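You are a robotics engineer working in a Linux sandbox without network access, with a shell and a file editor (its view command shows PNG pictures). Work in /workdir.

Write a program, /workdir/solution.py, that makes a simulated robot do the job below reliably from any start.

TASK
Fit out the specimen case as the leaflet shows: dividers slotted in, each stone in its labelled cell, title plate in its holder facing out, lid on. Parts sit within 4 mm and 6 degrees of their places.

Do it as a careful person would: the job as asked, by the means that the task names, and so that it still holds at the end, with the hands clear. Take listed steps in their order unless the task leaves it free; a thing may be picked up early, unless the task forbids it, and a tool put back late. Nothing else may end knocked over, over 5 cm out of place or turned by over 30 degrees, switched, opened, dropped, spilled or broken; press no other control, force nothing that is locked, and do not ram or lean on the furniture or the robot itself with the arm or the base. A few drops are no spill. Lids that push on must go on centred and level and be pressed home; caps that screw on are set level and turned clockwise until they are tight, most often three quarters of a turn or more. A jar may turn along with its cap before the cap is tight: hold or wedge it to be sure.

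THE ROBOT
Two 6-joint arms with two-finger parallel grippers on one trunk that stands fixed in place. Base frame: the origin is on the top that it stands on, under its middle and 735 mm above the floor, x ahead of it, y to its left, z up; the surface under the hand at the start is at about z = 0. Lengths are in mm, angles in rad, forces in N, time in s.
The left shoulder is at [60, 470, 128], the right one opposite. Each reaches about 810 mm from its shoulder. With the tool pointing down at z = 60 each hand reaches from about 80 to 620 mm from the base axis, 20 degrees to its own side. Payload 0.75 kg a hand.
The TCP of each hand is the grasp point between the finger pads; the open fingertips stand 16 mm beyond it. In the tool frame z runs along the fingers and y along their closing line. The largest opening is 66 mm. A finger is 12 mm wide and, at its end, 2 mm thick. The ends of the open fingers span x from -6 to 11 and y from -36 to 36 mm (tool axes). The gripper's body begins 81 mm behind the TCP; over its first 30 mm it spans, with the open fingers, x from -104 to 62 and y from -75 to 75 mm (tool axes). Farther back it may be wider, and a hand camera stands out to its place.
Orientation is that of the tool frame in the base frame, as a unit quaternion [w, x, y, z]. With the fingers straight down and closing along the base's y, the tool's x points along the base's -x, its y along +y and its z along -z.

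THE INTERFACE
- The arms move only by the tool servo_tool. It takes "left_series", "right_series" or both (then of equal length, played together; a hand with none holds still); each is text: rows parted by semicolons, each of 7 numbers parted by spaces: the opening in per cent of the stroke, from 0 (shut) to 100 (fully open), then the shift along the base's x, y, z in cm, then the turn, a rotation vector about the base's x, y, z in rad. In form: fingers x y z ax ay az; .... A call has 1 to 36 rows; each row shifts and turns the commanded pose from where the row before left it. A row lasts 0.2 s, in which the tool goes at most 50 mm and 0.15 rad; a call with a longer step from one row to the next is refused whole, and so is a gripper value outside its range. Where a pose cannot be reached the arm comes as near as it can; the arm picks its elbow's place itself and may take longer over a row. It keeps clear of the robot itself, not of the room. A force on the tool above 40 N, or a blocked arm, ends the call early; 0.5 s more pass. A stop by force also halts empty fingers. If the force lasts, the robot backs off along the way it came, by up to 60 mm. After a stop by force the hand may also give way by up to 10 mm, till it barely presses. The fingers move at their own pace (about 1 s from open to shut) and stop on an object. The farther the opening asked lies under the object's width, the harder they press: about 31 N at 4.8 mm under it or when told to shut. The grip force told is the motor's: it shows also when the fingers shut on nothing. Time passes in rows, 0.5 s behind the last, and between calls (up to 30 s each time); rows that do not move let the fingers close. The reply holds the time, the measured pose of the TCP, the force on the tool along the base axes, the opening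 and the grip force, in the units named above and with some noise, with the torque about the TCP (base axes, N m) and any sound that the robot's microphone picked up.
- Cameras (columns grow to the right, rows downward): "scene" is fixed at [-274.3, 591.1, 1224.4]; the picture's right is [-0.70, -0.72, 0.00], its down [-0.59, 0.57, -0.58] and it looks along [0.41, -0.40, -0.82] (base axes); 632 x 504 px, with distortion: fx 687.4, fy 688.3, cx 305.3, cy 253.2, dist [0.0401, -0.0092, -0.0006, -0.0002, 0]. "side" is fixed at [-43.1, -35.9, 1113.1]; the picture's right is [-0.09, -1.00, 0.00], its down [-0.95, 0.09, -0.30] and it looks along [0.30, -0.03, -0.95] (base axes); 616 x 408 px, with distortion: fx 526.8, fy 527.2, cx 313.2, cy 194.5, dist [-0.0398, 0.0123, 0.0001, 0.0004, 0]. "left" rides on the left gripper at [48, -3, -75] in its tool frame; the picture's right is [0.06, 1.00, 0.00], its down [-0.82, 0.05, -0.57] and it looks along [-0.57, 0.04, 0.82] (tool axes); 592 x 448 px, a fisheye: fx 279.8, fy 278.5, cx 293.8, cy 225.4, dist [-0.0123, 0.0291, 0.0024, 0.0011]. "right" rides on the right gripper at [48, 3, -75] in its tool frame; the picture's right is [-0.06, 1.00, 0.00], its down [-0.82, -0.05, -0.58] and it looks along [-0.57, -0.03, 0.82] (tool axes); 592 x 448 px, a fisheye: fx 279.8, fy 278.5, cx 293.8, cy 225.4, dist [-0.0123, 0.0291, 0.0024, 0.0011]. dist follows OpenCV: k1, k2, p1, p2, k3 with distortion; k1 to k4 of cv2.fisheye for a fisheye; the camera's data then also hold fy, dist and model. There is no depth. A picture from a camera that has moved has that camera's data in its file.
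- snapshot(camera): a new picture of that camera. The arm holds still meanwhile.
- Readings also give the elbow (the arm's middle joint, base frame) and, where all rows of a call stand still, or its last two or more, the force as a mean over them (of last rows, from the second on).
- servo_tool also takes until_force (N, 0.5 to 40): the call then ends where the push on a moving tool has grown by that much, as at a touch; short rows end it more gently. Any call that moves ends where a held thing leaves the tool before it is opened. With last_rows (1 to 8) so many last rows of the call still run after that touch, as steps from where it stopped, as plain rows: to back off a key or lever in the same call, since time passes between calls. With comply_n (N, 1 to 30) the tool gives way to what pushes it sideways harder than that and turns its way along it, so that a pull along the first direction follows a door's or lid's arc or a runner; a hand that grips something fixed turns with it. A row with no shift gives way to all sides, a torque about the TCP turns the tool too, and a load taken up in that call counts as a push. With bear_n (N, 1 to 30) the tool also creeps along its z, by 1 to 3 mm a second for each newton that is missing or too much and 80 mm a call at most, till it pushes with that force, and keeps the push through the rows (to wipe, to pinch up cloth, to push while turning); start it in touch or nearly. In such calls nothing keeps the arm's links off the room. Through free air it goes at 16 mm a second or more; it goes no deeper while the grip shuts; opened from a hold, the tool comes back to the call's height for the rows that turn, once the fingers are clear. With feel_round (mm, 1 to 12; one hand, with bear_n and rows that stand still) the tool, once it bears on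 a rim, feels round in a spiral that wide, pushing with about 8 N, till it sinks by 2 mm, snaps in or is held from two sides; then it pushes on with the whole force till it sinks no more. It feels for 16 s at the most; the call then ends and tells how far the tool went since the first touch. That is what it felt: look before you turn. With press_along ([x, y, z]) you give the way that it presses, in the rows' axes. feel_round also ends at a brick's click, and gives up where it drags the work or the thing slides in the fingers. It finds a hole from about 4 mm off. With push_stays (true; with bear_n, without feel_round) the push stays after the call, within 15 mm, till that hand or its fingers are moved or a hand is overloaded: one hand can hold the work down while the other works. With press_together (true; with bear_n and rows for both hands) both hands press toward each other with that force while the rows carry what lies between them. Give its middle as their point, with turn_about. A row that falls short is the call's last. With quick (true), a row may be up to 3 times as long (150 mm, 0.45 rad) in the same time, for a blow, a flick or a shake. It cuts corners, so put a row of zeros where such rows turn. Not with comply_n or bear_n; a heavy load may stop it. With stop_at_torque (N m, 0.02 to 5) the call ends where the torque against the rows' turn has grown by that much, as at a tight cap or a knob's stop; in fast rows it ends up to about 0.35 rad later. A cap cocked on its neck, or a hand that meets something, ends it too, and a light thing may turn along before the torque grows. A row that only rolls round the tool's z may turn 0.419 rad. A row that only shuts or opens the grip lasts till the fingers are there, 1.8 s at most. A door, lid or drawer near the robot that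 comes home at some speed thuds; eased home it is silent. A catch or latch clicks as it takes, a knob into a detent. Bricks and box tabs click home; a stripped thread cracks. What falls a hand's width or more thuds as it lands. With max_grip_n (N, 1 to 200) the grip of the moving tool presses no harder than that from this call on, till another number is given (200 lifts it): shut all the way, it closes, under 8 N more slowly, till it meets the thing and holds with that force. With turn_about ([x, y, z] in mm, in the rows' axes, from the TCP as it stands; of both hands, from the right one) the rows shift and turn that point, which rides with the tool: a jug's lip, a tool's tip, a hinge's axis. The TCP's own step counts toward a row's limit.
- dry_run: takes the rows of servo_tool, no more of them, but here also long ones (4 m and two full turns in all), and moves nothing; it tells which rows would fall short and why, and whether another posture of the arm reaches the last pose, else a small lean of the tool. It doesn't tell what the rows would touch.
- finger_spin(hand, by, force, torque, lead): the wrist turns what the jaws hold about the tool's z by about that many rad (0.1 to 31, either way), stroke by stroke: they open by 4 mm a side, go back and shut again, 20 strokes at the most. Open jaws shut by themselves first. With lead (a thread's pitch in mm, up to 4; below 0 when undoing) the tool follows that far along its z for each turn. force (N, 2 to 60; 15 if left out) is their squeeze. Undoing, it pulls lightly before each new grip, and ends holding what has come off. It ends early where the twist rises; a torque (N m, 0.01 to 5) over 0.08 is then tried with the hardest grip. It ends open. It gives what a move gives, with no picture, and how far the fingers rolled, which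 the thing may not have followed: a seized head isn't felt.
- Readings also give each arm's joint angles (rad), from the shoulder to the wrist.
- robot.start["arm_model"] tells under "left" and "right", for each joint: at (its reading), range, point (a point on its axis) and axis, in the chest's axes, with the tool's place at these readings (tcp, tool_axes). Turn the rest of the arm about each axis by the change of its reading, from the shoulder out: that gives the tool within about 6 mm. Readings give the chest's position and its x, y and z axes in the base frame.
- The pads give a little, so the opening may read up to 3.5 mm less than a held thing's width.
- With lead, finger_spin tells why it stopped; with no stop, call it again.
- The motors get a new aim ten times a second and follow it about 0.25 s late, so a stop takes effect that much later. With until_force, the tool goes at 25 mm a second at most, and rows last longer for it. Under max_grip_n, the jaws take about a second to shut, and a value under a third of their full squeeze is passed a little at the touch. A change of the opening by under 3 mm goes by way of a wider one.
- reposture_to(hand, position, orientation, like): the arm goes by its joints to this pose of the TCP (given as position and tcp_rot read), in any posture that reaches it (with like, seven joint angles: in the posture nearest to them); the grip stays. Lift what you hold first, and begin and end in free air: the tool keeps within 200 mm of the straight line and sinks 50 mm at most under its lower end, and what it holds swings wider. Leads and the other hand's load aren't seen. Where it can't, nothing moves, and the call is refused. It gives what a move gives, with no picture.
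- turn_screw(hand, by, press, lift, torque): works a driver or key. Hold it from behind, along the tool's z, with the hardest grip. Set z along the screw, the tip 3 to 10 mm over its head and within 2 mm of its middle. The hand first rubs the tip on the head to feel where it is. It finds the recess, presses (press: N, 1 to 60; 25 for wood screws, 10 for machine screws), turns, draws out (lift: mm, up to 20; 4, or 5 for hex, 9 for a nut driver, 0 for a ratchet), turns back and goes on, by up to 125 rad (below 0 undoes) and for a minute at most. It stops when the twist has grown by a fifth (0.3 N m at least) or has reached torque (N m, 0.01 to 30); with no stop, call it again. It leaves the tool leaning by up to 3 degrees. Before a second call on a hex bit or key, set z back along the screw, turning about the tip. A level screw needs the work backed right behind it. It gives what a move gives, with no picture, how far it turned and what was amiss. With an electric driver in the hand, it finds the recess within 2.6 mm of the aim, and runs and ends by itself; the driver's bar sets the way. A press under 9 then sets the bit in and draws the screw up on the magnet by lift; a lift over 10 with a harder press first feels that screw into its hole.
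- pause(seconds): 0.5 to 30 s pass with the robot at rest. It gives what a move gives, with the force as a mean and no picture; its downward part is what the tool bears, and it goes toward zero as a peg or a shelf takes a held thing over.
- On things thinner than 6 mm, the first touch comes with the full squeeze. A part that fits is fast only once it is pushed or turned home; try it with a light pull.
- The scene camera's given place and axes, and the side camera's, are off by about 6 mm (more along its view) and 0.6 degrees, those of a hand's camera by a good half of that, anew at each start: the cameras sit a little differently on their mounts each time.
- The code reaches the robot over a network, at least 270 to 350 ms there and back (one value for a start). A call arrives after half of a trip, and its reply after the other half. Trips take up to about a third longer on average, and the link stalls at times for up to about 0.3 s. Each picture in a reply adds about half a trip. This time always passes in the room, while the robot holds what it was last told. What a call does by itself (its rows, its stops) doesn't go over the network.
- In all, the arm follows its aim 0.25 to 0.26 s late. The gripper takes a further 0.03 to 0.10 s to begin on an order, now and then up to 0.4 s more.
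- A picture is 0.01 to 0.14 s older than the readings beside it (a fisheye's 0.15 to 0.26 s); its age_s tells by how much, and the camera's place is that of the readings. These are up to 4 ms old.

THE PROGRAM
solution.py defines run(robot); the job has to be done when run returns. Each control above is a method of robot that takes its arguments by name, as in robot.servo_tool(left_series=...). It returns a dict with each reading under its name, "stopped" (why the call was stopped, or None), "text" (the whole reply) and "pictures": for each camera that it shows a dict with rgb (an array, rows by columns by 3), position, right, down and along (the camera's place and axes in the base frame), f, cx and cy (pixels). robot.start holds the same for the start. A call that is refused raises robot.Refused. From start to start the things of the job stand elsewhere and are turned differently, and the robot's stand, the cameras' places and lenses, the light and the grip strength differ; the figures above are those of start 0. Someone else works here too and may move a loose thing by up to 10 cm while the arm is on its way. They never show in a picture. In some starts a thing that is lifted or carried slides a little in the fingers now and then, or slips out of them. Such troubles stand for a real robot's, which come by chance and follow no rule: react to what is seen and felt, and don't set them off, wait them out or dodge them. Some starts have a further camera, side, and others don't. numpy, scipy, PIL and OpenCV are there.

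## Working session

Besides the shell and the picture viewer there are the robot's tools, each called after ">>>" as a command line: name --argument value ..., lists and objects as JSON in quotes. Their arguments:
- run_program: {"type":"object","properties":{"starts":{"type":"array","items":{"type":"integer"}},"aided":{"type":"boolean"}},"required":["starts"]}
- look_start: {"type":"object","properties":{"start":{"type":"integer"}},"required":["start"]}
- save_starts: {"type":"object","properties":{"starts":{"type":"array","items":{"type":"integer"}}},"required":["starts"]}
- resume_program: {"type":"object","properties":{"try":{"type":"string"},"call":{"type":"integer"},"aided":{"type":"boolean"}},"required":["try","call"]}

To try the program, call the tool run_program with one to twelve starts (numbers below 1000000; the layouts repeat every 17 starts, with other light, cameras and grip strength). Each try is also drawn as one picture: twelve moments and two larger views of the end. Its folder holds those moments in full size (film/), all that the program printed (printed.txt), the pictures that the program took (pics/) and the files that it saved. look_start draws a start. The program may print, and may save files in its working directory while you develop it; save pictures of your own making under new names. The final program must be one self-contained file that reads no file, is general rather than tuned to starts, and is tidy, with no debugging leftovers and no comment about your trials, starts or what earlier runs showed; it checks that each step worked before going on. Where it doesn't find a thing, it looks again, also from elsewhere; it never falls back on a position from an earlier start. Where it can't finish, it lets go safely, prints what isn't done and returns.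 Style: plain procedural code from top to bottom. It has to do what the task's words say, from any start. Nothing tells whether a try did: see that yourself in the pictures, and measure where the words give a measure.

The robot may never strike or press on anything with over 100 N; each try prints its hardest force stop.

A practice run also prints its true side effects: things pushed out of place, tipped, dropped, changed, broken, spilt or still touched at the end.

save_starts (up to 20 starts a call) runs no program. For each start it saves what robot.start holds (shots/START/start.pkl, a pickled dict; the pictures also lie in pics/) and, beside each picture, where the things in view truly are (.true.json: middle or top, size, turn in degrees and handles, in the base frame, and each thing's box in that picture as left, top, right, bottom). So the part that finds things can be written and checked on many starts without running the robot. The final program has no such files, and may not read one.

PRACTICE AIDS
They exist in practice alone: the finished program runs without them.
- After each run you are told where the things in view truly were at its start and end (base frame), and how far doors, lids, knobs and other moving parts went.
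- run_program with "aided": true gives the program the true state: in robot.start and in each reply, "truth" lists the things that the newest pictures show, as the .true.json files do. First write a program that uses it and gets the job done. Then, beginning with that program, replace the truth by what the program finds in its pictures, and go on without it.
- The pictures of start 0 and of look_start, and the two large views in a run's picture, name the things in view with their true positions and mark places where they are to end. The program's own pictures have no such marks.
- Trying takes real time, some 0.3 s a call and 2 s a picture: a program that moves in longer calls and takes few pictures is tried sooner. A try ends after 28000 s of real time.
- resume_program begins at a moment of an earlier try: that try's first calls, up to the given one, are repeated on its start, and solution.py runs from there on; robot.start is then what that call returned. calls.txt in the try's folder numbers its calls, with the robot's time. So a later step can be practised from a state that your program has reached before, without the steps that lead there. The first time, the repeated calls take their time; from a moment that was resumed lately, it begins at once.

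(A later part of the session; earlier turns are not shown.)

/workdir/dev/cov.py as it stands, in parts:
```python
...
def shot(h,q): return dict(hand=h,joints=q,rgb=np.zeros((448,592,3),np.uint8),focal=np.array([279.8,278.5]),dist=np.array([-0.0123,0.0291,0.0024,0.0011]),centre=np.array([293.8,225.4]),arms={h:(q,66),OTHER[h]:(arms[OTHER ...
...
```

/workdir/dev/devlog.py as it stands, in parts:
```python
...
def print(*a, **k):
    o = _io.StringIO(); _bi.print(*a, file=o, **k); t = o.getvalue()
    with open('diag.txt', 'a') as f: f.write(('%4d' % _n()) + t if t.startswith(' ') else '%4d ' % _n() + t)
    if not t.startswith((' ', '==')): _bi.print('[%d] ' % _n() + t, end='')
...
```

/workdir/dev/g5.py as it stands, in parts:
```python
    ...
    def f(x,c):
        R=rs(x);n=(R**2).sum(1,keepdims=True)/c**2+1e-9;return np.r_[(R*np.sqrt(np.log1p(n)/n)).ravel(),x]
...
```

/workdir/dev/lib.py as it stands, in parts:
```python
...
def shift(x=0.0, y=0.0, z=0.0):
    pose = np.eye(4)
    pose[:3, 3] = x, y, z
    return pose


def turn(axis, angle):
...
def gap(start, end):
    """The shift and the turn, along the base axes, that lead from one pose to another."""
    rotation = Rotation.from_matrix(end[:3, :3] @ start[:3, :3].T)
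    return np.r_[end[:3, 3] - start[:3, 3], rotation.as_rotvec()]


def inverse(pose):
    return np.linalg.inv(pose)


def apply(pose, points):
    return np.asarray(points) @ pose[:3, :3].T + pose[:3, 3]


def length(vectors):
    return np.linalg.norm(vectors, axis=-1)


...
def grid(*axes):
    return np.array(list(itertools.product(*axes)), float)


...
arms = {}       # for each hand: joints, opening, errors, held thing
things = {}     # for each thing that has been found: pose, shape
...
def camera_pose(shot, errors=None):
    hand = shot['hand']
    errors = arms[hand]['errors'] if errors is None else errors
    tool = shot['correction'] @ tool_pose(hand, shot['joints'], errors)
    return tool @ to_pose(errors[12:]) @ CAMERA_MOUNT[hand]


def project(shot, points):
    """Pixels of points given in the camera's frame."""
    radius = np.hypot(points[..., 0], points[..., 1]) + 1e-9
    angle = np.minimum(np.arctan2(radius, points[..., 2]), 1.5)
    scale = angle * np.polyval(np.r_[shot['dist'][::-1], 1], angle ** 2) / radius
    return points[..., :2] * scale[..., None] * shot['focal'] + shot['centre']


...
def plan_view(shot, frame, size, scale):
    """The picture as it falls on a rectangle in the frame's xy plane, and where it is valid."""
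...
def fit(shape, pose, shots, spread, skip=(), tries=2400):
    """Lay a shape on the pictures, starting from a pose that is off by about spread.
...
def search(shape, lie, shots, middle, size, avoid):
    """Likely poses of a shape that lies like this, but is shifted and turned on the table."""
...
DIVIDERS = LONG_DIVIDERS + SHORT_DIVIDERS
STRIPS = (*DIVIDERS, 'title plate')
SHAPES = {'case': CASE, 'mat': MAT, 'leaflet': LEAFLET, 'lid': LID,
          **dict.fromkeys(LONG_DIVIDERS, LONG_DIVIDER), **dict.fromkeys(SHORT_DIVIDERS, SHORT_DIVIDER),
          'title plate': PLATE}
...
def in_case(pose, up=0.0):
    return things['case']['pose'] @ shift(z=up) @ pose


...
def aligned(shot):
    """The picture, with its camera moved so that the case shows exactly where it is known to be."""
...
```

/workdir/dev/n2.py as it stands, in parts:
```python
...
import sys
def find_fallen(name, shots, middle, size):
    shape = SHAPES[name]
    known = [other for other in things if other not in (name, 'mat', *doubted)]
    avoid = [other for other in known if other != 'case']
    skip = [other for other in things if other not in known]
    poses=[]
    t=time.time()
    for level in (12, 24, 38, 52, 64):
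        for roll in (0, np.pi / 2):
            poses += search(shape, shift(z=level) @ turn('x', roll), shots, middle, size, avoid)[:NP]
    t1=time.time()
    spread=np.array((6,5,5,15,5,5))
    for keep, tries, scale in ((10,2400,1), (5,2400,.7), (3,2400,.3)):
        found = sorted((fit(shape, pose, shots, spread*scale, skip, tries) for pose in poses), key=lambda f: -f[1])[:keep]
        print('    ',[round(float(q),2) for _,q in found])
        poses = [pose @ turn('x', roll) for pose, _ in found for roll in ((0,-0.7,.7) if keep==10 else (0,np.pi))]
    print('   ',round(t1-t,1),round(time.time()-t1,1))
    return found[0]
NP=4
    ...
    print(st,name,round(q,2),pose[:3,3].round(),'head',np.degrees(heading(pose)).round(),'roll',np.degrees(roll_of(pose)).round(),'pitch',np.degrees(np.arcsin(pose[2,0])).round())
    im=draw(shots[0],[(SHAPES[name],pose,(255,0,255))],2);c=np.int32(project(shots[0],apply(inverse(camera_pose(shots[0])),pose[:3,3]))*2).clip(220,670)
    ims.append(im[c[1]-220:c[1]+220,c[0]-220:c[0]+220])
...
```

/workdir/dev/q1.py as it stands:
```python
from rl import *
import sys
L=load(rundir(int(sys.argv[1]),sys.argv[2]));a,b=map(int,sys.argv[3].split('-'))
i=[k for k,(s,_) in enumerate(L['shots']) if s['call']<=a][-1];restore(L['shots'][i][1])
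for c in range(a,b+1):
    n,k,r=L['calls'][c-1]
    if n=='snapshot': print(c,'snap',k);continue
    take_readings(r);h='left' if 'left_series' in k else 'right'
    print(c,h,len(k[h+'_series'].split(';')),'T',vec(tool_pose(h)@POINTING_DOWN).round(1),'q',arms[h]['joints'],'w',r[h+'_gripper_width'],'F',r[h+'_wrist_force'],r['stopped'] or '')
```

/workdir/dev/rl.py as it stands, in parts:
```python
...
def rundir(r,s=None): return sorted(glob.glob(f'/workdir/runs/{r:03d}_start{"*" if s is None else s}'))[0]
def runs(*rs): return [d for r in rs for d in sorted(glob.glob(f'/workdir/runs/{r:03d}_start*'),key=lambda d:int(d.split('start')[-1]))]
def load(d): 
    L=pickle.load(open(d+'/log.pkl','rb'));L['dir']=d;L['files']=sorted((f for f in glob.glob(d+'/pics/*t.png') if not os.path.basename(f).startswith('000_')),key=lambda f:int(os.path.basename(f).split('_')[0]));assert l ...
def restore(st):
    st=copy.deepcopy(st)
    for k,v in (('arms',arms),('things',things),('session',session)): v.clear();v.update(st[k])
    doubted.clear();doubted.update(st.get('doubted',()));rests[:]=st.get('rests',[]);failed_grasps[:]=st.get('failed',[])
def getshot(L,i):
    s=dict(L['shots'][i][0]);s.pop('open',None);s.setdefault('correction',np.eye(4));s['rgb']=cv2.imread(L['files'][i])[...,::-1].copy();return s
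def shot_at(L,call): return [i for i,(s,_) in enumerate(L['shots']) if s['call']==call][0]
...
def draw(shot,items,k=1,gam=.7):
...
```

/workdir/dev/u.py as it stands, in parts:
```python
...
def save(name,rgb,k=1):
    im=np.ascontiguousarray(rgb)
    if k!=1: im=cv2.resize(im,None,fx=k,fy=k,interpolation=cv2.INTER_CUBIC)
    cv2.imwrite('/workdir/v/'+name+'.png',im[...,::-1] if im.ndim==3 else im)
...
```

View /workdir/v/a.png

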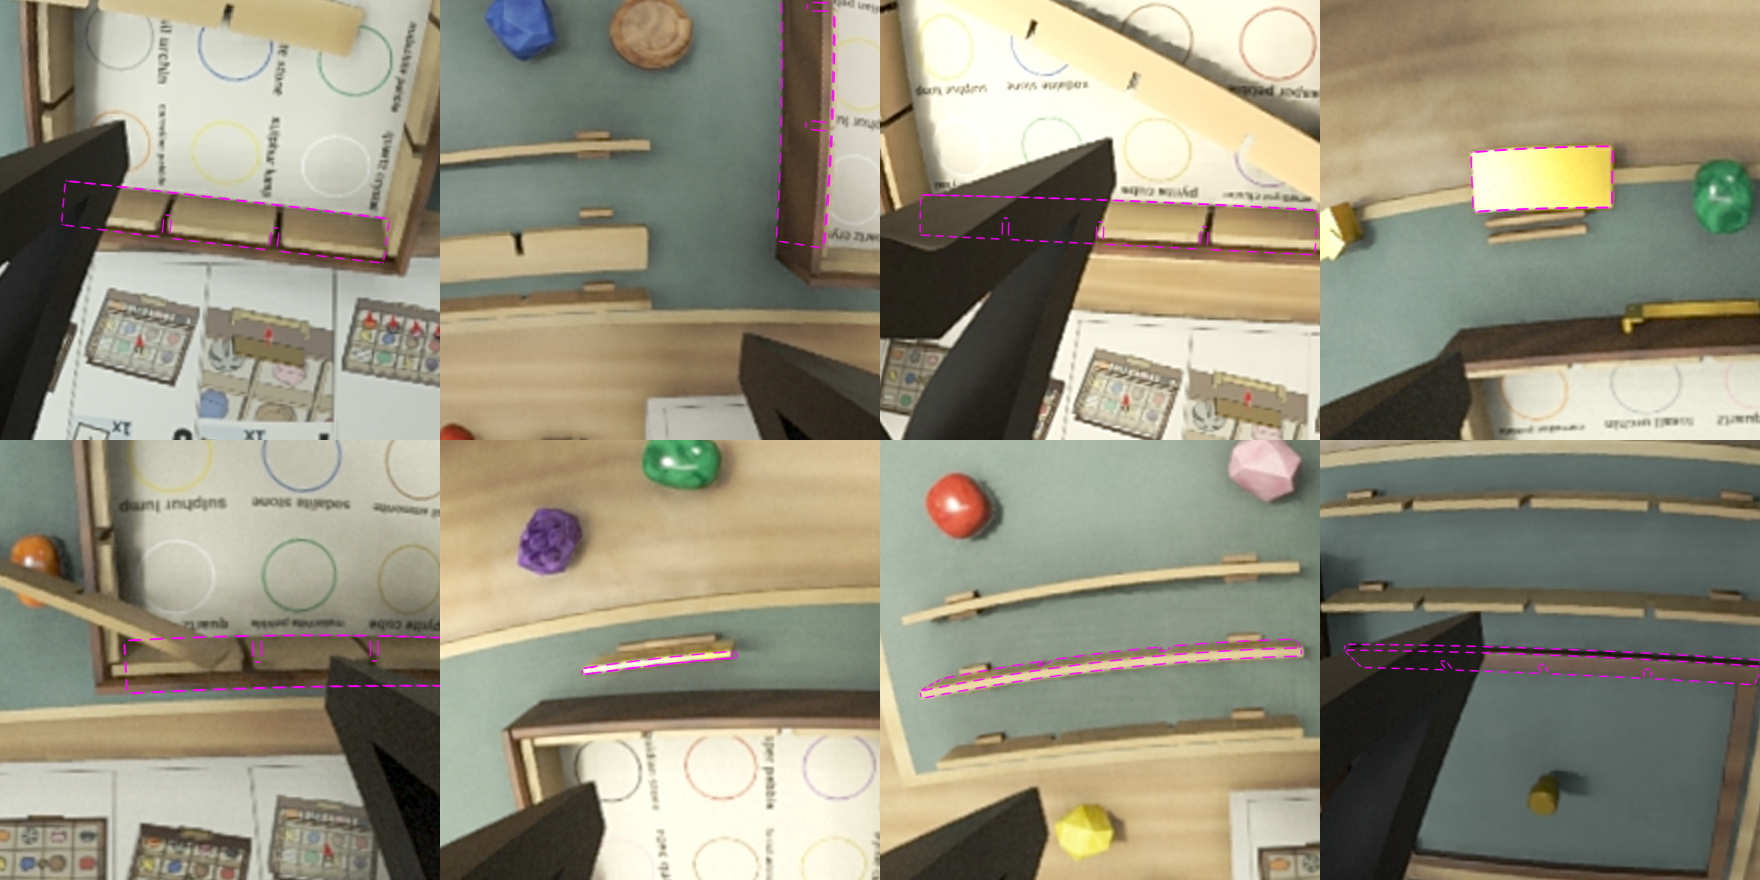

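```bash
cd /workdir/dev; export OMP_NUM_THREADS=1; python - <<'E'
s=open('n2.py').read()
a=s.index('def find_fallen');b=s.index('NP=4')
s=s[:a]+'''
def without(shot, names):
    """The picture with these things painted over."""
    mask, to_camera = np.zeros(shot['rgb'].shape[:2], np.uint8), inverse(camera_pose(shot))
    for name in names:
        shape, view = things[name]['shape'], to_camera @ things[name]['pose']
        pieces = shape['edges'][shape['edges'][:, 6] == 0]
        ends = pieces[:, None, :3] + pieces[:, None, 3:6] * [[-1.3], [1.3]]
        ends = apply(view, ends)
        cv2.polylines(mask, np.int32(project(shot, ends[ends[..., 2].min(axis=1) > 0])), False, 1, 7)
        for part in shape['screens']:
            corners = grid(*[np.linspace(m - h, m + h, 2 + int(h / 1)) for m, h in zip(part[:3], part[3:])]) if name != 'leaflet' else np.zeros((0,3))
            corners = apply(view, corners)
            pixels = np.int32(project(shot, corners[corners[:, 2] > 0]))
            pixels = pixels[((pixels >= 0) & (pixels < mask.shape[::-1])).all(axis=1)]
            dots = np.zeros_like(mask); dots[pixels[:, 1], pixels[:, 0]] = 1
            mask |= cv2.dilate(dots, np.ones((6, 6)))
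    keep = np.float32(1 - mask)[..., None]
    filled = cv2.GaussianBlur(shot['rgb'] * keep, (0, 0), 10) / (cv2.GaussianBlur(keep, (0, 0), 10)[..., None] + 1e-4)
    soft = np.minimum(cv2.GaussianBlur(1-keep, (0, 0), 2)[..., None]*2,1)
    return shot | {'rgb': np.uint8(shot['rgb'] * (1-soft) + filled * soft)}

def find_fallen(name, shots, middle, size):
    global clean
    shape = SHAPES[name]
    known = [other for other in things if other not in (name, *doubted)]
    t=time.time()
    clean = [without(shot, known) for shot in shots]
    poses=[]
    for level in (12, 24, 38, 52, 64):
        for roll in (0, np.pi / 2):
            poses += search(shape, shift(z=level) @ turn('x', roll), clean, middle, size, [n for n in known if n in ('leaflet',)])[:NP]
    t1=time.time()
    spread=np.array((6,5,5,15,5,5))
    for keep, tries, scale in ((10,2400,1), (5,2400,.7), (3,2400,.3)):
        found = sorted((fit(shape, pose, clean, spread*scale, things, tries) for pose in poses), key=lambda f: -f[1])[:keep]
        print('    ',[round(float(q),2) for _,q in found])
        poses = [pose @ turn('x', roll) for pose, _ in found for roll in ((0,-0.7,.7) if keep==10 else (0,np.pi))]
    print('   ',round(t1-t,1),round(time.time()-t1,1))
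    return found[0]
'''+s[b:].replace('im=draw(shots[0]','im=draw(clean[0]')
open('n2.py','w').write(s)
E
python n2.py
```

```text
     [0.62, 0.62, 0.62, 0.62, 0.51, 0.39, 0.37, 0.35, 0.35, 0.34]
     [0.62, 0.62, 0.62, 0.62, 0.62]
     [0.69, 0.69, 0.69]
    1.5 3.3
23 first short divider 0.69 [346.  58.  46.] head 76.0 roll -92.0 pitch -15.0
     [0.73, 0.73, 0.73, 0.64, 0.62, 0.62, 0.56, 0.55, 0.49, 0.49]
     [0.73, 0.73, 0.73, 0.73, 0.73]
     [0.73, 0.73, 0.73]
    1.6 3.3
28 first short divider 0.73 [ 492. -251.   16.] head 90.0 roll 112.0 pitch 0.0
     [0.5, 0.5, 0.5, 0.44, 0.42, 0.42, 0.41, 0.4, 0.39, 0.38]
     [0.5, 0.5, 0.5, 0.5, 0.46]
     [0.5, 0.5, 0.5]
    1.8 4.0
28 first long divider 0.5 [408.  78.  42.] head 65.0 roll 91.0 pitch 10.0
     [0.79, 0.76, 0.76, 0.58, 0.51, 0.5, 0.49, 0.49, 0.48, 0.46]
     [0.79, 0.76, 0.76, 0.74, 0.74]
     [0.79, 0.79, 0.76]
    1.1 1.7
32 title plate 0.79 [  76. -316.   68.] head -2.0 roll 139.0 pitch -2.0
     [0.55, 0.49, 0.45, 0.43, 0.43, 0.42, 0.41, 0.41, 0.4, 0.4]
     [0.56, 0.54, 0.53, 0.53, 0.52]
     [0.55, 0.55, 0.54]
    1.5 3.0
32 second short divider 0.55 [422. -72.   6.] head -90.0 roll 5.0 pitch 1.0
     [0.78, 0.78, 0.77, 0.76, 0.48, 0.43, 0.41, 0.37, 0.35, 0.34]
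     [0.78, 0.78, 0.78, 0.77, 0.62]
     [0.78, 0.78, 0.78]
    1.1 1.6
20 title plate 0.78 [ 247. -131.   24.] head -90.0 roll -1.0 pitch -0.0
     [0.87, 0.87, 0.85, 0.68, 0.63, 0.47, 0.47, 0.46, 0.44, 0.44]
     [0.87, 0.87, 0.87, 0.87, 0.87]
     [0.87, 0.87, 0.87]
    1.5 3.1
20 first short divider 0.87 [ 483. -349.   21.] head -90.0 roll -0.0 pitch -1.0
     [0.8, 0.76, 0.73, 0.73, 0.73, 0.73, 0.73, 0.66, 0.59, 0.59]
     [0.8, 0.8, 0.78, 0.76, 0.76]
     [0.8, 0.8, 0.8]
    1.8 4.1
23 second long divider 0.8 [198. 339.   9.] head -90.0 roll 10.0 pitch -0.0
```

View /workdir/v/a.png

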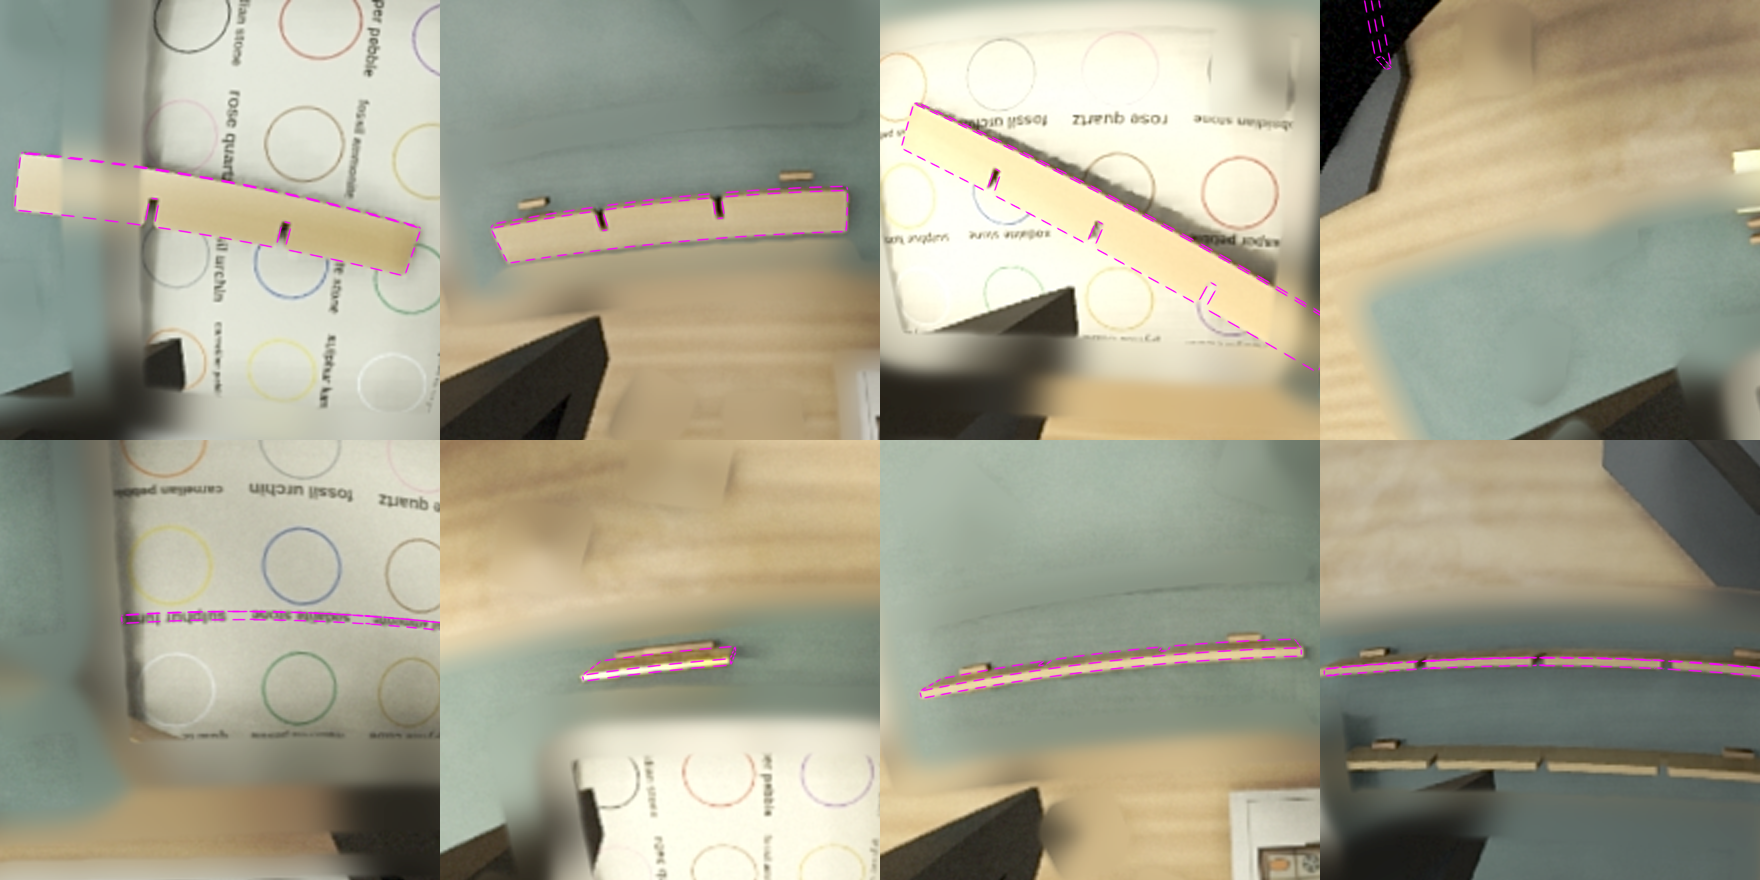

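```bash
cd /workdir/runs; for d in 012* 015*; do echo "$d: $(grep -E "  seat " $d/diag.txt | sed 's/ *seat//' | tr -s ' ' | tr '\n' '|')"; done; grep -h -E "at 11|at -3|at end" 012*/diag.txt 015*/diag.txt | head -30
```

```text
012_start11:  107 0.7 [ 0.5 -0.4 -0.4 0.1 -1.5 0.2]| 130 0.77 [ 0.3 0.5 0.1 0.1 -1.4 0.2]| 160 0.81 [0.1 0.1 0. 1.2 0.1 0.1]| 273 0.84 [ 0.2 -0.3 -0.6 -0.8 0. 0. ]| 670 0.51 [-0.6 0.2 0.6 -0.2 0.1 0.1]| 685 0.79 [ 0.1 -0.6 0.4 0.3 -0.5 0. ]|
012_start12:  107 0.78 [ 0.3 -0. -0.6 0.1 -1.2 0.1]| 126 0.79 [ 0.6 0.3 -0.3 0.1 -1.3 0.1]| 156 0.72 [-0. 0. -0.1 0.4 0.1 0. ]| 190 0.8 [-0.5 -0.1 -0.5 -0.9 0. -0. ]| 211 0.71 [-0.1 -0.4 -0.4 -1.2 0.1 0. ]|
012_start13:  114 0.75 [ 0.3 0.1 -0.5 0.1 -1. 0.1]| 134 0.78 [ 0.3 -0.2 -0.2 0. -0.9 0.1]| 172 0.84 [-0. -0.1 -0.2 0.6 0.1 0.1]| 208 0.81 [-0.4 -0.3 -0.5 -1. 0.1 0. ]| 230 0.74 [-0.2 -0.4 -0.8 -1.2 0.1 0. ]| 665 0.67 [-0.7 0.2 2. 0.1 2.5 0. ]| 694 0.8 [-1.1 0.2 0.8 0.1 -0.1 -0.2]|
012_start14:  115 0.82 [ 0.3 -0.2 -0.3 0.1 -1.1 0.1]| 137 0.8 [ 0.3 -0.6 0. 0. -1.1 0.1]| 165 0.8 [ 0.2 0.3 -0.4 0.6 0. 0. ]| 282 0.65 [ 0.2 -0.5 -0.5 -1.4 0.1 -0. ]| 545 0.74 [-0.8 -1. 2.4 -0.1 2.4 0. ]| 560 0.74 [ 0.3 2.1 4.3 2.2 -0.1 -0.1]|
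012_start15:  110 0.63 [ 1.2 0.2 -0.4 -0.2 -1.3 0.1]| 130 0.72 [ 1.3 -0.5 -0.5 -0.2 -1.9 0.1]| 152 0.88 [ 0.3 -0.1 -0.3 -0.5 0. 0. ]| 174 0.9 [ 0.4 -0.2 -0.4 -0.6 0.1 0. ]| 194 0.88 [ 0.2 -0. -0.5 -0.4 0.1 0. ]| 409 0.37 [ 0.2 -0.9 -0.7 -0.6 0. -0.1]| 425 0.81 [-0.2 -0.2 0.3 -0. -0.6 0.1]|
012_start16:  107 0.85 [ 0.2 -0.3 -0.5 0.1 -0.9 0.1]| 129 0.83 [ 0.3 -0. -0.2 0. -1. 0. ]| 155 0.8 [ 0.1 0. -0.2 0.4 0. 0. ]| 178 0.84 [ 0. -0.1 -0.3 -1.1 0. -0. ]| 198 0.75 [ 0.3 -0.2 -0.5 -1.4 0.1 -0. ]|
012_start3:  190 0.72 [ 0.4 0.3 -0.3 0. -0.6 0. ]| 211 0.81 [ 0. -0.3 -0.5 0.3 -0.8 0.1]| 233 0.85 [ 0.2 -0.3 0. -1. 0. -0. ]| 252 0.86 [ 0.3 -0.1 -0.1 -1. 0.1 -0. ]| 285 0.84 [-0.4 -0. -0.2 -0.7 0.1 -0. ]| 638 0.76 [-0.7 -0.2 0.5 -0.1 -0. -0.1]|
012_start6:  111 0.77 [-0.2 -0.5 -0.2 -0. -0.9 0. ]| 133 0.83 [ 0.3 -0.2 -0.4 0.1 -0.5 -0.1]| 154 0.85 [-0. -0.3 -0. -1.2 -0. 0. ]| 176 0.85 [-0.3 -0. -0. -0.9 -0. -0. ]| 197 0.82 [ 0.4 -0.2 -0.2 -0.8 0.1 0. ]| 670 0.63 [ 0.5 0.5 1.9 -0.4 0.2 0. ]| 689 0.85 [ 0.6 0.5 0.8 -0.4 -0.1 -0.1]|
012_start9:  109 0.83 [ 0.3 -0.4 -0.4 0. -1.3 0.1]| 131 0.85 [ 0.3 -0.2 -0.3 0.1 -1.3 0.2]| 159 0.81 [-0.3 0.1 -0.4 0.5 0. 0.1]| 204 0.87 [-0.3 -0.1 -0.3 -0.4 -0. 0. ]| 223 0.85 [-0.4 -0.2 -0.2 -0.7 -0. -0. ]| 608 0.4 [-0.4 0.4 0.1 0.2 -0.1 0.1]| 621 0.78 [-0.2 -0.1 0.2 -0.1 -0.6 0. ]|
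015_start17: 
015_start20: 
015_start23:  215 0.7 [-0.3 -0. 0.3 -0.4 2.4 0. ]|
015_start25: 
015_start26: 
015_start28: 
015_start29: 
015_start32: 
015_start33: 
 681   at 11 [ 1.5 -1.5 13.3 -0.4 -0.2  0. ]
 682   at -3 [-0.  -0.3  0.5 -0.4 -0.2  0.1]
 690   at 11 [0.8 0.9 9.2 0.2 0.1 0.2]
 691   at -3 [-0.7  0.7  4.1 -0.4 -0.2 -0. ]
 556   at 11 [ 0.2  0.9 10.   0.2  0.1  0.1]
 557   at -3 [ 0.3  1.2  4.5 -0.4 -0.3 -0.1]
 421   at 11 [-0.1 -0.6 12.7 -0.2 -0.   0. ]
 422   at -3 [-0.2  0.5  4.3 -0.2 -0.3 -0.1]
 634   at 11 [ 0.5  0.  11.9  0.1 -0.2  0.1]
 635   at -3 [-0.5 -0.6  0.1 -0.1  0.3  0.2]
 685   at 11 [-0.3 -0.2 11.  -0.  -0.1 -0.1]
 686   at -3 [ 0.1 -0.7  4.2 -0.   0.1  0. ]
 617   at 11 [ 0.1  0.5 10.5  0.2  0.   0.2]
 618   at -3 [-0.5 -0.5  0.5 -0.  -0.1 -0.1]
 108   at end [-0.2  0.7  0.6  0.  -0.  -0.1]
 174   at end [-0.2  0.9  2.3 -0.   0.1 -0.1]
 208   at end [ 0.7  0.7  1.3 -0.2  0.1 -0.2]
 158   at end [-0.7  0.7  1.3 -0.3  0.  -0.1]
```

```bash
cd /workdir/dev; export OMP_NUM_THREADS=1; sed -n '/ 54[6-9] /,$p' ../runs/012_start14/diag.txt | head -20; python q1.py 12 14 552-560;  python q1.py 12 15 418-425; python q1.py 12 11 678-685; cat > w3.py <<'E'
from rl import *
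ims=[]
for st,c in ((14,560),(15,425),(11,685)):
    L=load(rundir(12,st));i=shot_at(L,c);restore(L['shots'][i][1]);s=aligned(getshot(L,i))
    for z in (41.6,):
        ims.append(np.uint8(255*(plan_view(s,in_case(shift(z=z)),(240,300),.4)[0]/255)**.55))
u.save('a',u.grid(ims,3))
E
python w3.py
```

```text
 547   confirm lid 0.6 [-2.1 -0.5  0.  -0.  -0.  -0.7]
 549   grip left lid 18.5 19.4
 552   confirm case 0.52 [ 0.1 -0.3  0.1 -0.2 -0.  -0.1]
 552   held by left seen by ['left'] 0.82 [ 0.   1.3  0.5 -0.9 -0.   0.7]
 556   at 11 [ 0.2  0.9 10.   0.2  0.1  0.1]
 557   at -3 [ 0.3  1.2  4.5 -0.4 -0.3 -0.1]
 560   aligned 0.44 [-0.1  0.5 -1.2  0.2 -0.  -0.1]
 560   seat 0.74 [ 0.3  2.1  4.3  2.2 -0.1 -0.1]
 560 == [560] lid  (cpu 76)
 561 == [561] end  (cpu 77)
552 snap {'camera': 'left'}
553 left 7 T [403.6  49.3  92.8   0.8  -0.6  88.5] q [-0.89  0.74  0.88  0.02  1.55 -2.47] w 19.4 F [7.1, -7.9, -0.3] 
554 left 4 T [403.7  50.5  92.5   0.9  -0.8  88.7] q [-0.88  0.74  0.89  0.03  1.55 -2.47] w 19.4 F [-1.1, 1.2, -3.2] 
555 left 4 T [403.8  50.1  92.6   0.8  -0.8  88.7] q [-0.89  0.74  0.89  0.03  1.55 -2.47] w 19.4 F [4.1, -5.9, -2.0] 
556 left 4 T [403.5  50.4  93.4   1.   -0.8  88.7] q [-0.89  0.74  0.88  0.03  1.56 -2.47] w 19.4 F [8.4, -9.8, -1.0] 
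557 left 17 T [403.4  50.8  87.9   0.2  -0.6  88.5] q [-0.88  0.73  0.92  0.02  1.52 -2.47] w 19.4 F [-6.7, 8.8, -2.0] 
558 left 4 T [403.5  50.8  87.9   0.2  -0.6  88.5] q [-0.88  0.73  0.92  0.02  1.52 -2.47] w 39.3 F [-1.6, 2.8, -0.5] 
559 left 9 T [403.7  50.3 139.    0.2  -0.6  88.6] q [-0.89  0.74  0.74  0.03  1.69 -2.46] w 39.3 F [-10.7, 12.9, -3.9] 
560 snap {'camera': 'left'}
418 left 7 T [398.7 -51.   90.9 -15.7 -19.1 -73.6] q [-0.95  0.76  0.91 -0.17  1.09  0.44] w 19.2 F [-5.3, 5.2, -4.6] 
419 left 4 T [399.9 -51.5  91.5 -15.5 -19.4 -73.6] q [-0.94  0.76  0.91 -0.17  1.09  0.44] w 19.2 F [12.3, -17.7, 0.2] 
420 left 4 T [399.6 -52.8  97.2 -16.  -19.8 -73.6] q [-0.94  0.75  0.9  -0.17  1.09  0.44] w 19.2 F [6.9, -12.4, -2.8] 
421 left 4 T [399.6 -52.   99.  -15.9 -19.9 -73.6] q [-0.94  0.75  0.91 -0.17  1.09  0.44] w 19.2 F [4.6, -5.9, -3.8] 
422 left 17 T [399.5 -50.9  90.6 -15.8 -20.2 -73.8] q [-0.94  0.74  0.94 -0.17  1.06  0.45] w 19.2 F [-1.1, 0.1, -2.0] 
423 left 4 T [399.9 -50.8  90.9 -15.7 -20.3 -73.8] q [-0.94  0.74  0.95 -0.17  1.06  0.45] w 39.2 F [-2.4, 3.1, -2.7] 
424 left 9 T [400.3 -51.9 140.3 -15.9 -20.6 -73.9] q [-0.94  0.73  0.8  -0.16  1.21  0.43] w 39.2 F [-3.4, 4.6, -4.2] 
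425 snap {'camera': 'left'}
678 left 7 T [402.3  53.9  90.9   0.7   0.8  74.7] q [-0.88  0.73  0.91  0.    1.53 -2.21] w 19.2 F [-2.6, 1.9, -4.4] 
679 left 4 T [404.   53.3  94.3   0.2   0.9  74.8] q [-0.88  0.73  0.9  -0.    1.54 -2.21] w 19.2 F [2.5, -4.7, -2.0] 
680 left 4 T [403.6  55.2  92.    0.9   0.6  74.8] q [-0.88  0.73  0.91  0.    1.54 -2.21] w 19.2 F [-1.7, 1.5, -2.4] 
681 left 4 T [404.8  52.8  95.9   0.1   0.9  74.8] q [-0.88  0.73  0.9  -0.    1.54 -2.21] w 19.2 F [2.8, -3.2, -0.6] 
682 left 17 T [403.2  54.   83.1   0.1   0.9  74.8] q [-0.88  0.72  0.95 -0.    1.5  -2.21] w 19.2 F [4.0, -4.7, 1.3] 
683 left 4 T [403.2  54.   83.    0.1   0.9  74.8] q [-0.88  0.72  0.95 -0.    1.49 -2.21] w 39.2 F [0.1, 0.2, -0.4] 
684 left 9 T [402.9  54.8 133.5   0.4   0.8  74.7] q [-0.88  0.72  0.79  0.    1.66 -2.21] w 39.2 F [-2.1, 2.2, 0.2] 
685 snap {'camera': 'left'}
   aligned 0.44 [-0.1  0.5 -1.2  0.2 -0.  -0.1]
   aligned 0.74 [-0.1 -0.1 -0.3 -0.   0.  -0. ]
   aligned 0.68 [ 0.2  0.1 -0.1  0.   0.1 -0.2]
```

View /workdir/v/a.png

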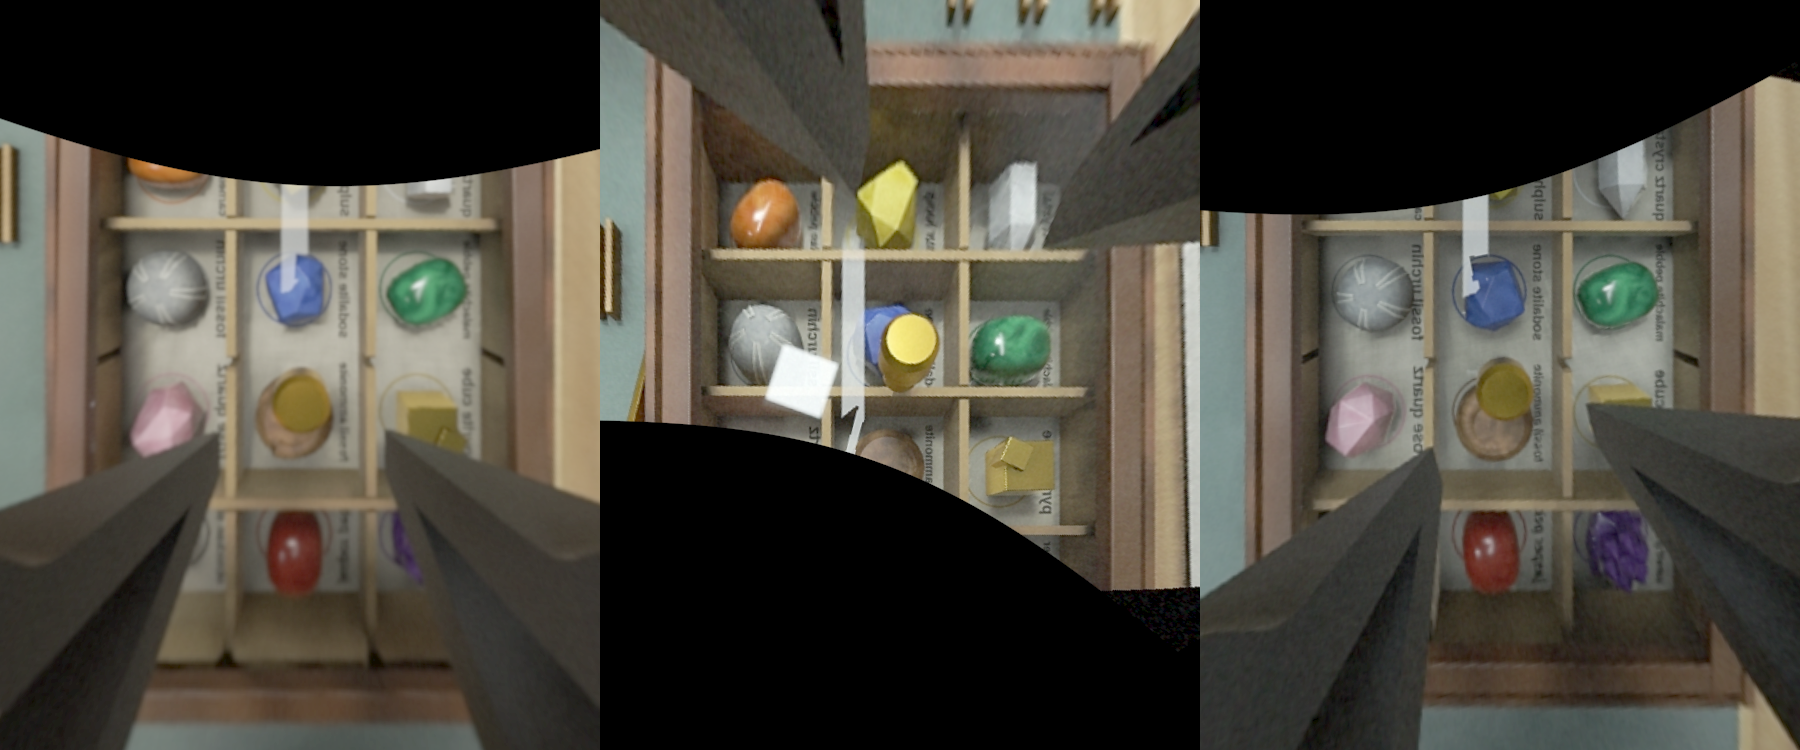

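```bash
cd /workdir/runs; for k in "confirm case" "aligned" "confirm lid" "confirm title plate" "divider 0\." "held by"; do echo "== $k"; grep -H -E "$k" 011*/diag.txt 012*/diag.txt 015*/diag.txt | grep -v find | python3 -c "
import sys,re
r=[]
for l in sys.stdin:
    m=re.search(r' (\d\.\d+) \[',l)
    if m: r.append((float(m[1]),l.replace('/diag.txt','').strip()))
r.sort()
print(len(r),[r[int(len(r)*p)][0] for p in (.05,.25,.5,.9)])
for x in r[:9]: print('   ',x[1][:130])
"; done
```

```text
== confirm case
295 [0.65, 0.73, 0.78, 0.88]
    015_start23: 121   confirm case 0.0 [ 0.   0.   0.3 -0.1 -0.1 -0. ]
    015_start23: 139   confirm case 0.0 [ 0.   0.  -0.2 -0.2 -0.1 -0. ]
    015_start23: 156   confirm case 0.0 [ 0.   0.   0.7 -0.  -0.1 -0. ]
    015_start23: 189   confirm case 0.0 [ 0.   0.   0.2 -0.1 -0.1 -0. ]
    012_start14: 552   confirm case 0.52 [ 0.1 -0.3  0.1 -0.2 -0.  -0.1]
    012_start13: 686   confirm case 0.58 [ 0.1 -0.  -0.1 -0.1 -0.1  0. ]
    012_start15: 390   confirm case 0.6 [-0.2  2.1 -0.7  0.1  0.   0.2]
    012_start14: 464   confirm case 0.61 [-0.7 -0.8  0.2 -0.   0.  -0. ]
    012_start9: 616   confirm case 0.62 [ 0.1 -0.2 -0.4  0.   0.1 -0.1]
== aligned
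473 [0.59, 0.68, 0.74, 0.84]
    012_start14: 560   aligned 0.44 [-0.1  0.5 -1.2  0.2 -0.  -0.1]
    012_start6: 689   aligned 0.51 [ 0.1 -0.3 -0.3 -0.1  0.1  0. ]
    015_start23: 215   aligned 0.53 [ 1.   2.   0.5  0.3 -0.2 -0. ]
    015_start33: 120   aligned 0.54 [ 1.1  1.  -0.9 -0.1 -0.1  0.1]
    015_start33: 129   aligned 0.54 [ 1.   0.9  0.2 -0.3  0.5  0.2]
    015_start33: 151   aligned 0.54 [ 1.1  0.1  0.1 -0.3  0.6  0.2]
    012_start12: 190   aligned 0.55 [-0.4 -0.7  0.1  0.  -0.  -0.3]
    012_start16: 198   aligned 0.55 [-0.4 -1.1 -0.5 -0.1  0.   0.1]
    015_start17: 118   aligned 0.55 [ 0.7 -0.7 -0.8 -0.1  0.  -0.1]
== confirm lid
9 [0.58, 0.63, 0.73, 0.77]
    012_start13: 680   confirm lid 0.58 [-0.7 -0.1  0.  -0.  -0.  -0.3]
    012_start14: 547   confirm lid 0.6 [-2.1 -0.5  0.  -0.  -0.  -0.7]
    012_start3: 624   confirm lid 0.63 [ 0.7  0.9 -0.   0.  -0.   0.3]
    012_start13: 667   confirm lid 0.68 [-0.9 -0.1  0.   0.   0.   0.1]
    012_start9: 610   confirm lid 0.73 [-1.   1.9  0.   0.  -0.  -0.1]
    012_start6: 672   confirm lid 0.74 [-0.1  1.7 -0.   0.  -0.  -0.1]
    012_start11: 672   confirm lid 0.75 [-0.2  0.3  0.   0.  -0.   0.1]
    012_start15: 411   confirm lid 0.75 [-0.1 -0.4 -0.   0.  -0.   0.2]
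    011_start10: 615   confirm lid 0.77 [-0.4  1.7 -0.8 -0.3 -0.3 -0.1]
== confirm title plate
43 [0.6, 0.65, 0.7, 0.8]
    015_start33: 109   confirm title plate 0.56 [-0.4 -0.7  0.   0.  -0.   0.6]
    015_start25:  94   confirm title plate 0.59 [ 0.2  0.3 -0.   0.  -0.   0.4]
    012_start11: 644   confirm title plate 0.6 [ 0.8  0.7 -0.  -0.  -0.  -0.1]
    012_start14: 522   confirm title plate 0.6 [ 0.6  0.1 -0.  -0.  -0.  -0.1]
    015_start17: 105   confirm title plate 0.63 [ 1.1  0.5 -0.  -0.  -0.  -0.3]
    015_start23:  87   confirm title plate 0.63 [ 0.5  0.   0.  -0.  -0.   0.1]
    015_start32:  92   confirm title plate 0.63 [ 1.5  0.9 -0.   0.  -0.   0.6]
    012_start15: 363   confirm title plate 0.64 [ 1.1 -0.   0.   0.  -0.   0. ]
    012_start9: 579   confirm title plate 0.64 [ 0.8 -0.1 -0.  -0.  -0.  -0.2]
== divider 0\.
91 [0.71, 0.8, 0.83, 0.88]
    012_start15: 133   confirm first short divider 0.64 [-1.  -0.2  0.  -0.  -0.  -0.1]
    012_start13: 174   confirm second short divider 0.65 [-0.8  0.3 -0.   0.  -0.  -0.2]
    012_start11: 132   confirm first short divider 0.69 [ 0.3  1.  -0.   0.  -0.   0.1]
    012_start13: 210   confirm third short divider 0.71 [-0.  -0.1 -0.   0.  -0.  -0.1]
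    012_start15: 154   confirm second short divider 0.71 [-0.2 -1.7 -0.  -0.  -0.   0.1]
    012_start15: 176   confirm third short divider 0.72 [-0.9 -0.9  0.  -0.  -0.   0.2]
    012_start16: 109   confirm second long divider 0.72 [ 0.2  0.9 -0.  -0.  -0.  -0.1]
    015_start23: 249   confirm second short divider 0.72 [ 0.   0.6  0.  -0.   0.   0.1]
    011_start9: 230   confirm second short divider 0.73 [-0.  -1.3  1.9 -0.  -0.5 -0.2]
== held by
327 [0.59, 0.69, 0.75, 0.83]
    012_start15: 392   held by right seen by ['right', 'left'] 0.46 [-1.  -0.4  0.8  0.2  0.1  0.3]
    011_start10: 594   held by left seen by left 0.53 [ 3.6  0.6  0.   0.  -0.  -0.3]
    011_start10: 596   held by left seen by right 0.53 [ 0.5  0.   0.4 -0.4 -0.8  0. ]
    012_start6: 665   held by right seen by ['right', 'left'] 0.53 [-0.9  0.6 -0.1  2.2  3.7  0.4]
    015_start17: 118   held by right seen by ['right', 'left'] 0.53 [-0.4 -0.4  0.9  0.1 -0.1  0. ]
    011_start10: 259   held by right seen by right 0.54 [-0.   0.1 -0.   0.  -0.  -0.6]
    015_start17: 127   held by right seen by ['right', 'left'] 0.55 [ 0.5 -0.4  0.8 -0.3 -0.   0.2]
    015_start17: 145   held by right seen by ['right', 'left'] 0.55 [-0.8 -0.4  1.8  0.   0.2  0.2]
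    012_start11: 666   held by left seen by ['left', 'right'] 0.56 [ 0.5 -0.2  0.   0.2 -0.6 -0.1]
```

```bash
cd /workdir/dev; export OMP_NUM_THREADS=1; cat > n3.py <<'E'
from rl import *
import re,collections
rng=np.random.default_rng(0);Q=collections.defaultdict(list)
for d in runs(12):
    L=load(d)
    for line in open(d+'/diag.txt'):
        m=re.match(r'\s*(\d+)\s+confirm (case|lid|title plate|.*divider) (\S+) \[',line)
        if m and (m[2]!='case' or rng.random()<.4):
            i=shot_at(L,int(m[1]));restore(L['shots'][i][1]);s=getshot(L,i);n=m[2]
            for _ in range(3):
                r,a=rng.uniform(12,100),rng.uniform(0,6.3)
                P=shift(r*np.cos(a),r*np.sin(a))@things[n]['pose']@turn('z',rng.normal()*.03)
                p,q=fit(SHAPES[n],P,[s],(2, 2, 1, 0.2, 0.2, 0.7) if n=='case' else (2, 2, 0, 0, 0, 0.7),[n])
                e=gap(things[n]['pose'],p)
                if length(e[:3])>5: Q[n.split()[-1]].append((q,*apply(inverse(things[n]['pose']),p[:3,3])[:2]))
for n,a in Q.items():
    a=np.array(sorted(a));print(n,len(a),np.percentile(a[:,0],[50,75,90,97]));print(a[-6:].round(2).tolist())
E
python n3.py
```

```text
divider 180 [0.12 0.32 0.57 0.7 ]
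[[0.72, -27.29, 0.41], [0.72, 12.79, 0.33], [0.76, 9.66, -54.79], [0.79, 27.96, 0.24], [0.82, -10.53, 55.39], [0.85, -53.28, 0.11]]
case 219 [0.17 0.24 0.31 0.37]
[[0.4, 61.13, -62.41], [0.43, 0.25, 45.26], [0.43, -0.09, 44.84], [0.45, 17.51, 0.41], [0.45, 17.15, 0.29], [0.69, 0.03, -14.14]]
plate 72 [0.11 0.24 0.37 0.51]
[[0.41, -25.97, -3.64], [0.42, -20.16, -4.89], [0.45, -25.45, 88.64], [0.52, 6.69, 30.55], [0.56, 14.94, -0.01], [0.63, -1.81, 28.99]]
lid 24 [0.19 0.31 0.52 0.58]
[[0.36, 1.23, -92.23], [0.46, 0.01, -10.24], [0.49, -0.87, -13.75], [0.53, 11.54, 0.21], [0.57, -0.18, -19.59], [0.59, 0.36, 16.03]]
```

```bash
cd /workdir/dev; export OMP_NUM_THREADS=1; cat > n4.py <<'E'
from rl import *
import re,collections
rng=np.random.default_rng(0);Q=collections.defaultdict(list)
def refit(n,pose,shots,spread):
    near=fit(SHAPES[n],pose,shots,spread,[n])
    slides=[shift(*step*axis) for axis in np.eye(2)[:1 if n in STRIPS else 2] for step in (-75,-55,-35,-15,15,35,55,75)]
    far=max((fit(SHAPES[n],near[0]@s,shots,np.add(spread,4*np.abs(np.r_[np.sign(s[:3,3]),0,0,0])),[n],tries=480) for s in slides),key=lambda f:f[1])
    return near,far
for d in runs(12):
    L=load(d)
    for line in open(d+'/diag.txt'):
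        m=re.match(r'\s*(\d+)\s+confirm (case|lid|title plate|.*divider) (\S+) \[',line)
        if m and (m[2]!='case' or rng.random()<.1):
            i=shot_at(L,int(m[1]));restore(L['shots'][i][1]);s=getshot(L,i);n=m[2];t=time.time()
            sp=(2, 2, 1, 0.2, 0.2, 0.7) if n=='case' else (2, 2, 0, 0, 0, 0.7)
            a,b=refit(n,things[n]['pose'],[s],sp);t=time.time()-t
            e=length(gap(a[0],b[0])[:3])
            P=a[0]@shift(rng.uniform(12,60)*rng.choice([-1,1]));c,f=refit(n,P,[s],sp)
            Q[n.split()[-1]].append((b[1]-a[1] if e>3 else -1,e,c[1],f[1]-c[1],t))
for n,a in Q.items():
    a=np.array(a);print(n,len(a),'false jump',a[np.argsort(-a[:,0])[:5],:2].round(2).tolist(),'\n  shifted: near q/gain',a[np.argsort(a[:,3])[:10],2:4].round(2).tolist(),a[:,4].mean())
E
python n4.py
```

```text
divider 60 false jump [[0.07, 49.21], [0.03, 15.03], [0.03, 55.68], [0.01, 16.59], [0.0, 38.54]] 
  shifted: near q/gain [[0.88, -0.01], [0.81, 0.01], [0.87, 0.01], [0.83, 0.01], [0.84, 0.01], [0.72, 0.02], [0.62, 0.02], [0.82, 0.02], [0.84, 0.03], [0.75, 0.04]] 0.1666138291358948
case 18 false jump [[0.03, 60.28], [0.02, 62.0], [0.01, 61.99], [0.01, 62.0], [0.01, 62.01]] 
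  shifted: near q/gain [[0.27, 0.34], [0.13, 0.39], [0.29, 0.47], [0.27, 0.47], [0.38, 0.48], [0.25, 0.5], [0.3, 0.54], [0.18, 0.55], [0.17, 0.56], [0.29, 0.57]] 0.4655029773712158
plate 24 false jump [[-0.13, 11.13], [-0.14, 11.3], [-0.17, 9.69], [-0.19, 16.49], [-0.2, 9.81]] 
  shifted: near q/gain [[0.48, 0.24], [0.4, 0.28], [0.36, 0.3], [0.35, 0.33], [0.26, 0.38], [0.39, 0.38], [0.23, 0.39], [0.32, 0.39], [0.32, 0.4], [0.41, 0.41]] 0.12979664405186972
lid 8 false jump [[-1.0, 0.03], [-1.0, 0.0], [-1.0, 0.01], [-1.0, 0.01], [-1.0, 0.03]] 
  shifted: near q/gain [[0.47, 0.09], [0.47, 0.21], [0.41, 0.32], [0.41, 0.33], [0.22, 0.38], [0.24, 0.39], [0.22, 0.53], [0.11, 0.64]] 0.3642033338546753
```

```bash
cd /workdir/dev; export OMP_NUM_THREADS=1; cat > n5.py <<'E'
from rl import *
import re,collections,io,contextlib
rng=np.random.default_rng(0);Q=collections.defaultdict(list)
for d in runs(12):
    L=load(d)
    for line in open(d+'/diag.txt'):
        m=re.match(r"\s*(\d+)\s+held by (\w+) seen by \['\w+', '\w+'\]",line)
        if m:
            i=shot_at(L,int(m[1]));restore(L['shots'][i][1]);n=arms[m[2]]['held']
            if n not in DIVIDERS: continue
            with contextlib.redirect_stdout(io.StringIO()): shots=[getshot(L,i-1),aligned(getshot(L,i))]
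            sp=np.array((4, 0.6, 3, 0.3, 3, 0.5))
            def go(P):
                a=fit(SHAPES[n],P,shots,sp,[n]);b=max((fit(SHAPES[n],P@shift(x),shots,sp*2.5,[n]) for x in (-60,-30,0,30,60)),key=lambda f:f[1]);return a,b
            a,b=go(things[n]['pose']);x=rng.uniform(12,70)*rng.choice([-1,1]);c,f=go(a[0]@shift(x))
            Q[n.split()[1]].append((b[1]-a[1],length(gap(a[0],b[0])[:3]),x,length(gap(a[0],c[0])[:3]),f[1]-c[1],length(gap(a[0],f[0])[:3])))
for n,a in Q.items():
    a=np.array(a);print(n,len(a),'false jump',a[np.argsort(-a[:,0])[:5],:2].round(2).tolist(),'\n  shifted: x, near err, gain, far err',a[np.argsort(a[:,4])[:10],2:].round(2).tolist(),a[:,5].max())
E
python n5.py
```

```text
long 20 false jump [[0.01, 0.3], [0.01, 0.05], [0.0, 0.02], [0.0, 0.02], [0.0, 0.03]] 
  shifted: x, near err, gain, far err [[33.18, 27.92, 0.09, 0.01], [15.4, 14.86, 0.09, 0.05], [12.16, 10.79, 0.11, 0.26], [29.99, 24.61, 0.12, 0.06], [31.49, 28.41, 0.12, 0.01], [35.46, 36.99, 0.12, 0.02], [43.4, 42.01, 0.13, 0.07], [-68.89, 62.12, 0.13, 0.02], [-14.38, 12.63, 0.14, 0.02], [46.47, 51.77, 0.14, 0.0]] 0.25783716801247575
short 30 false jump [[0.01, 0.24], [0.01, 0.02], [0.01, 0.14], [0.0, 0.03], [0.0, 0.02]] 
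  shifted: x, near err, gain, far err [[-12.96, 9.45, 0.08, 0.01], [-19.84, 17.2, 0.1, 0.01], [-15.02, 17.37, 0.12, 0.01], [-13.64, 13.56, 0.13, 0.02], [25.88, 22.24, 0.13, 0.01], [32.75, 30.24, 0.14, 0.02], [-22.19, 19.8, 0.16, 0.03], [40.18, 36.94, 0.17, 0.04], [23.57, 25.18, 0.19, 0.11], [40.99, 38.96, 0.2, 0.01]] 0.24029399782374752
```

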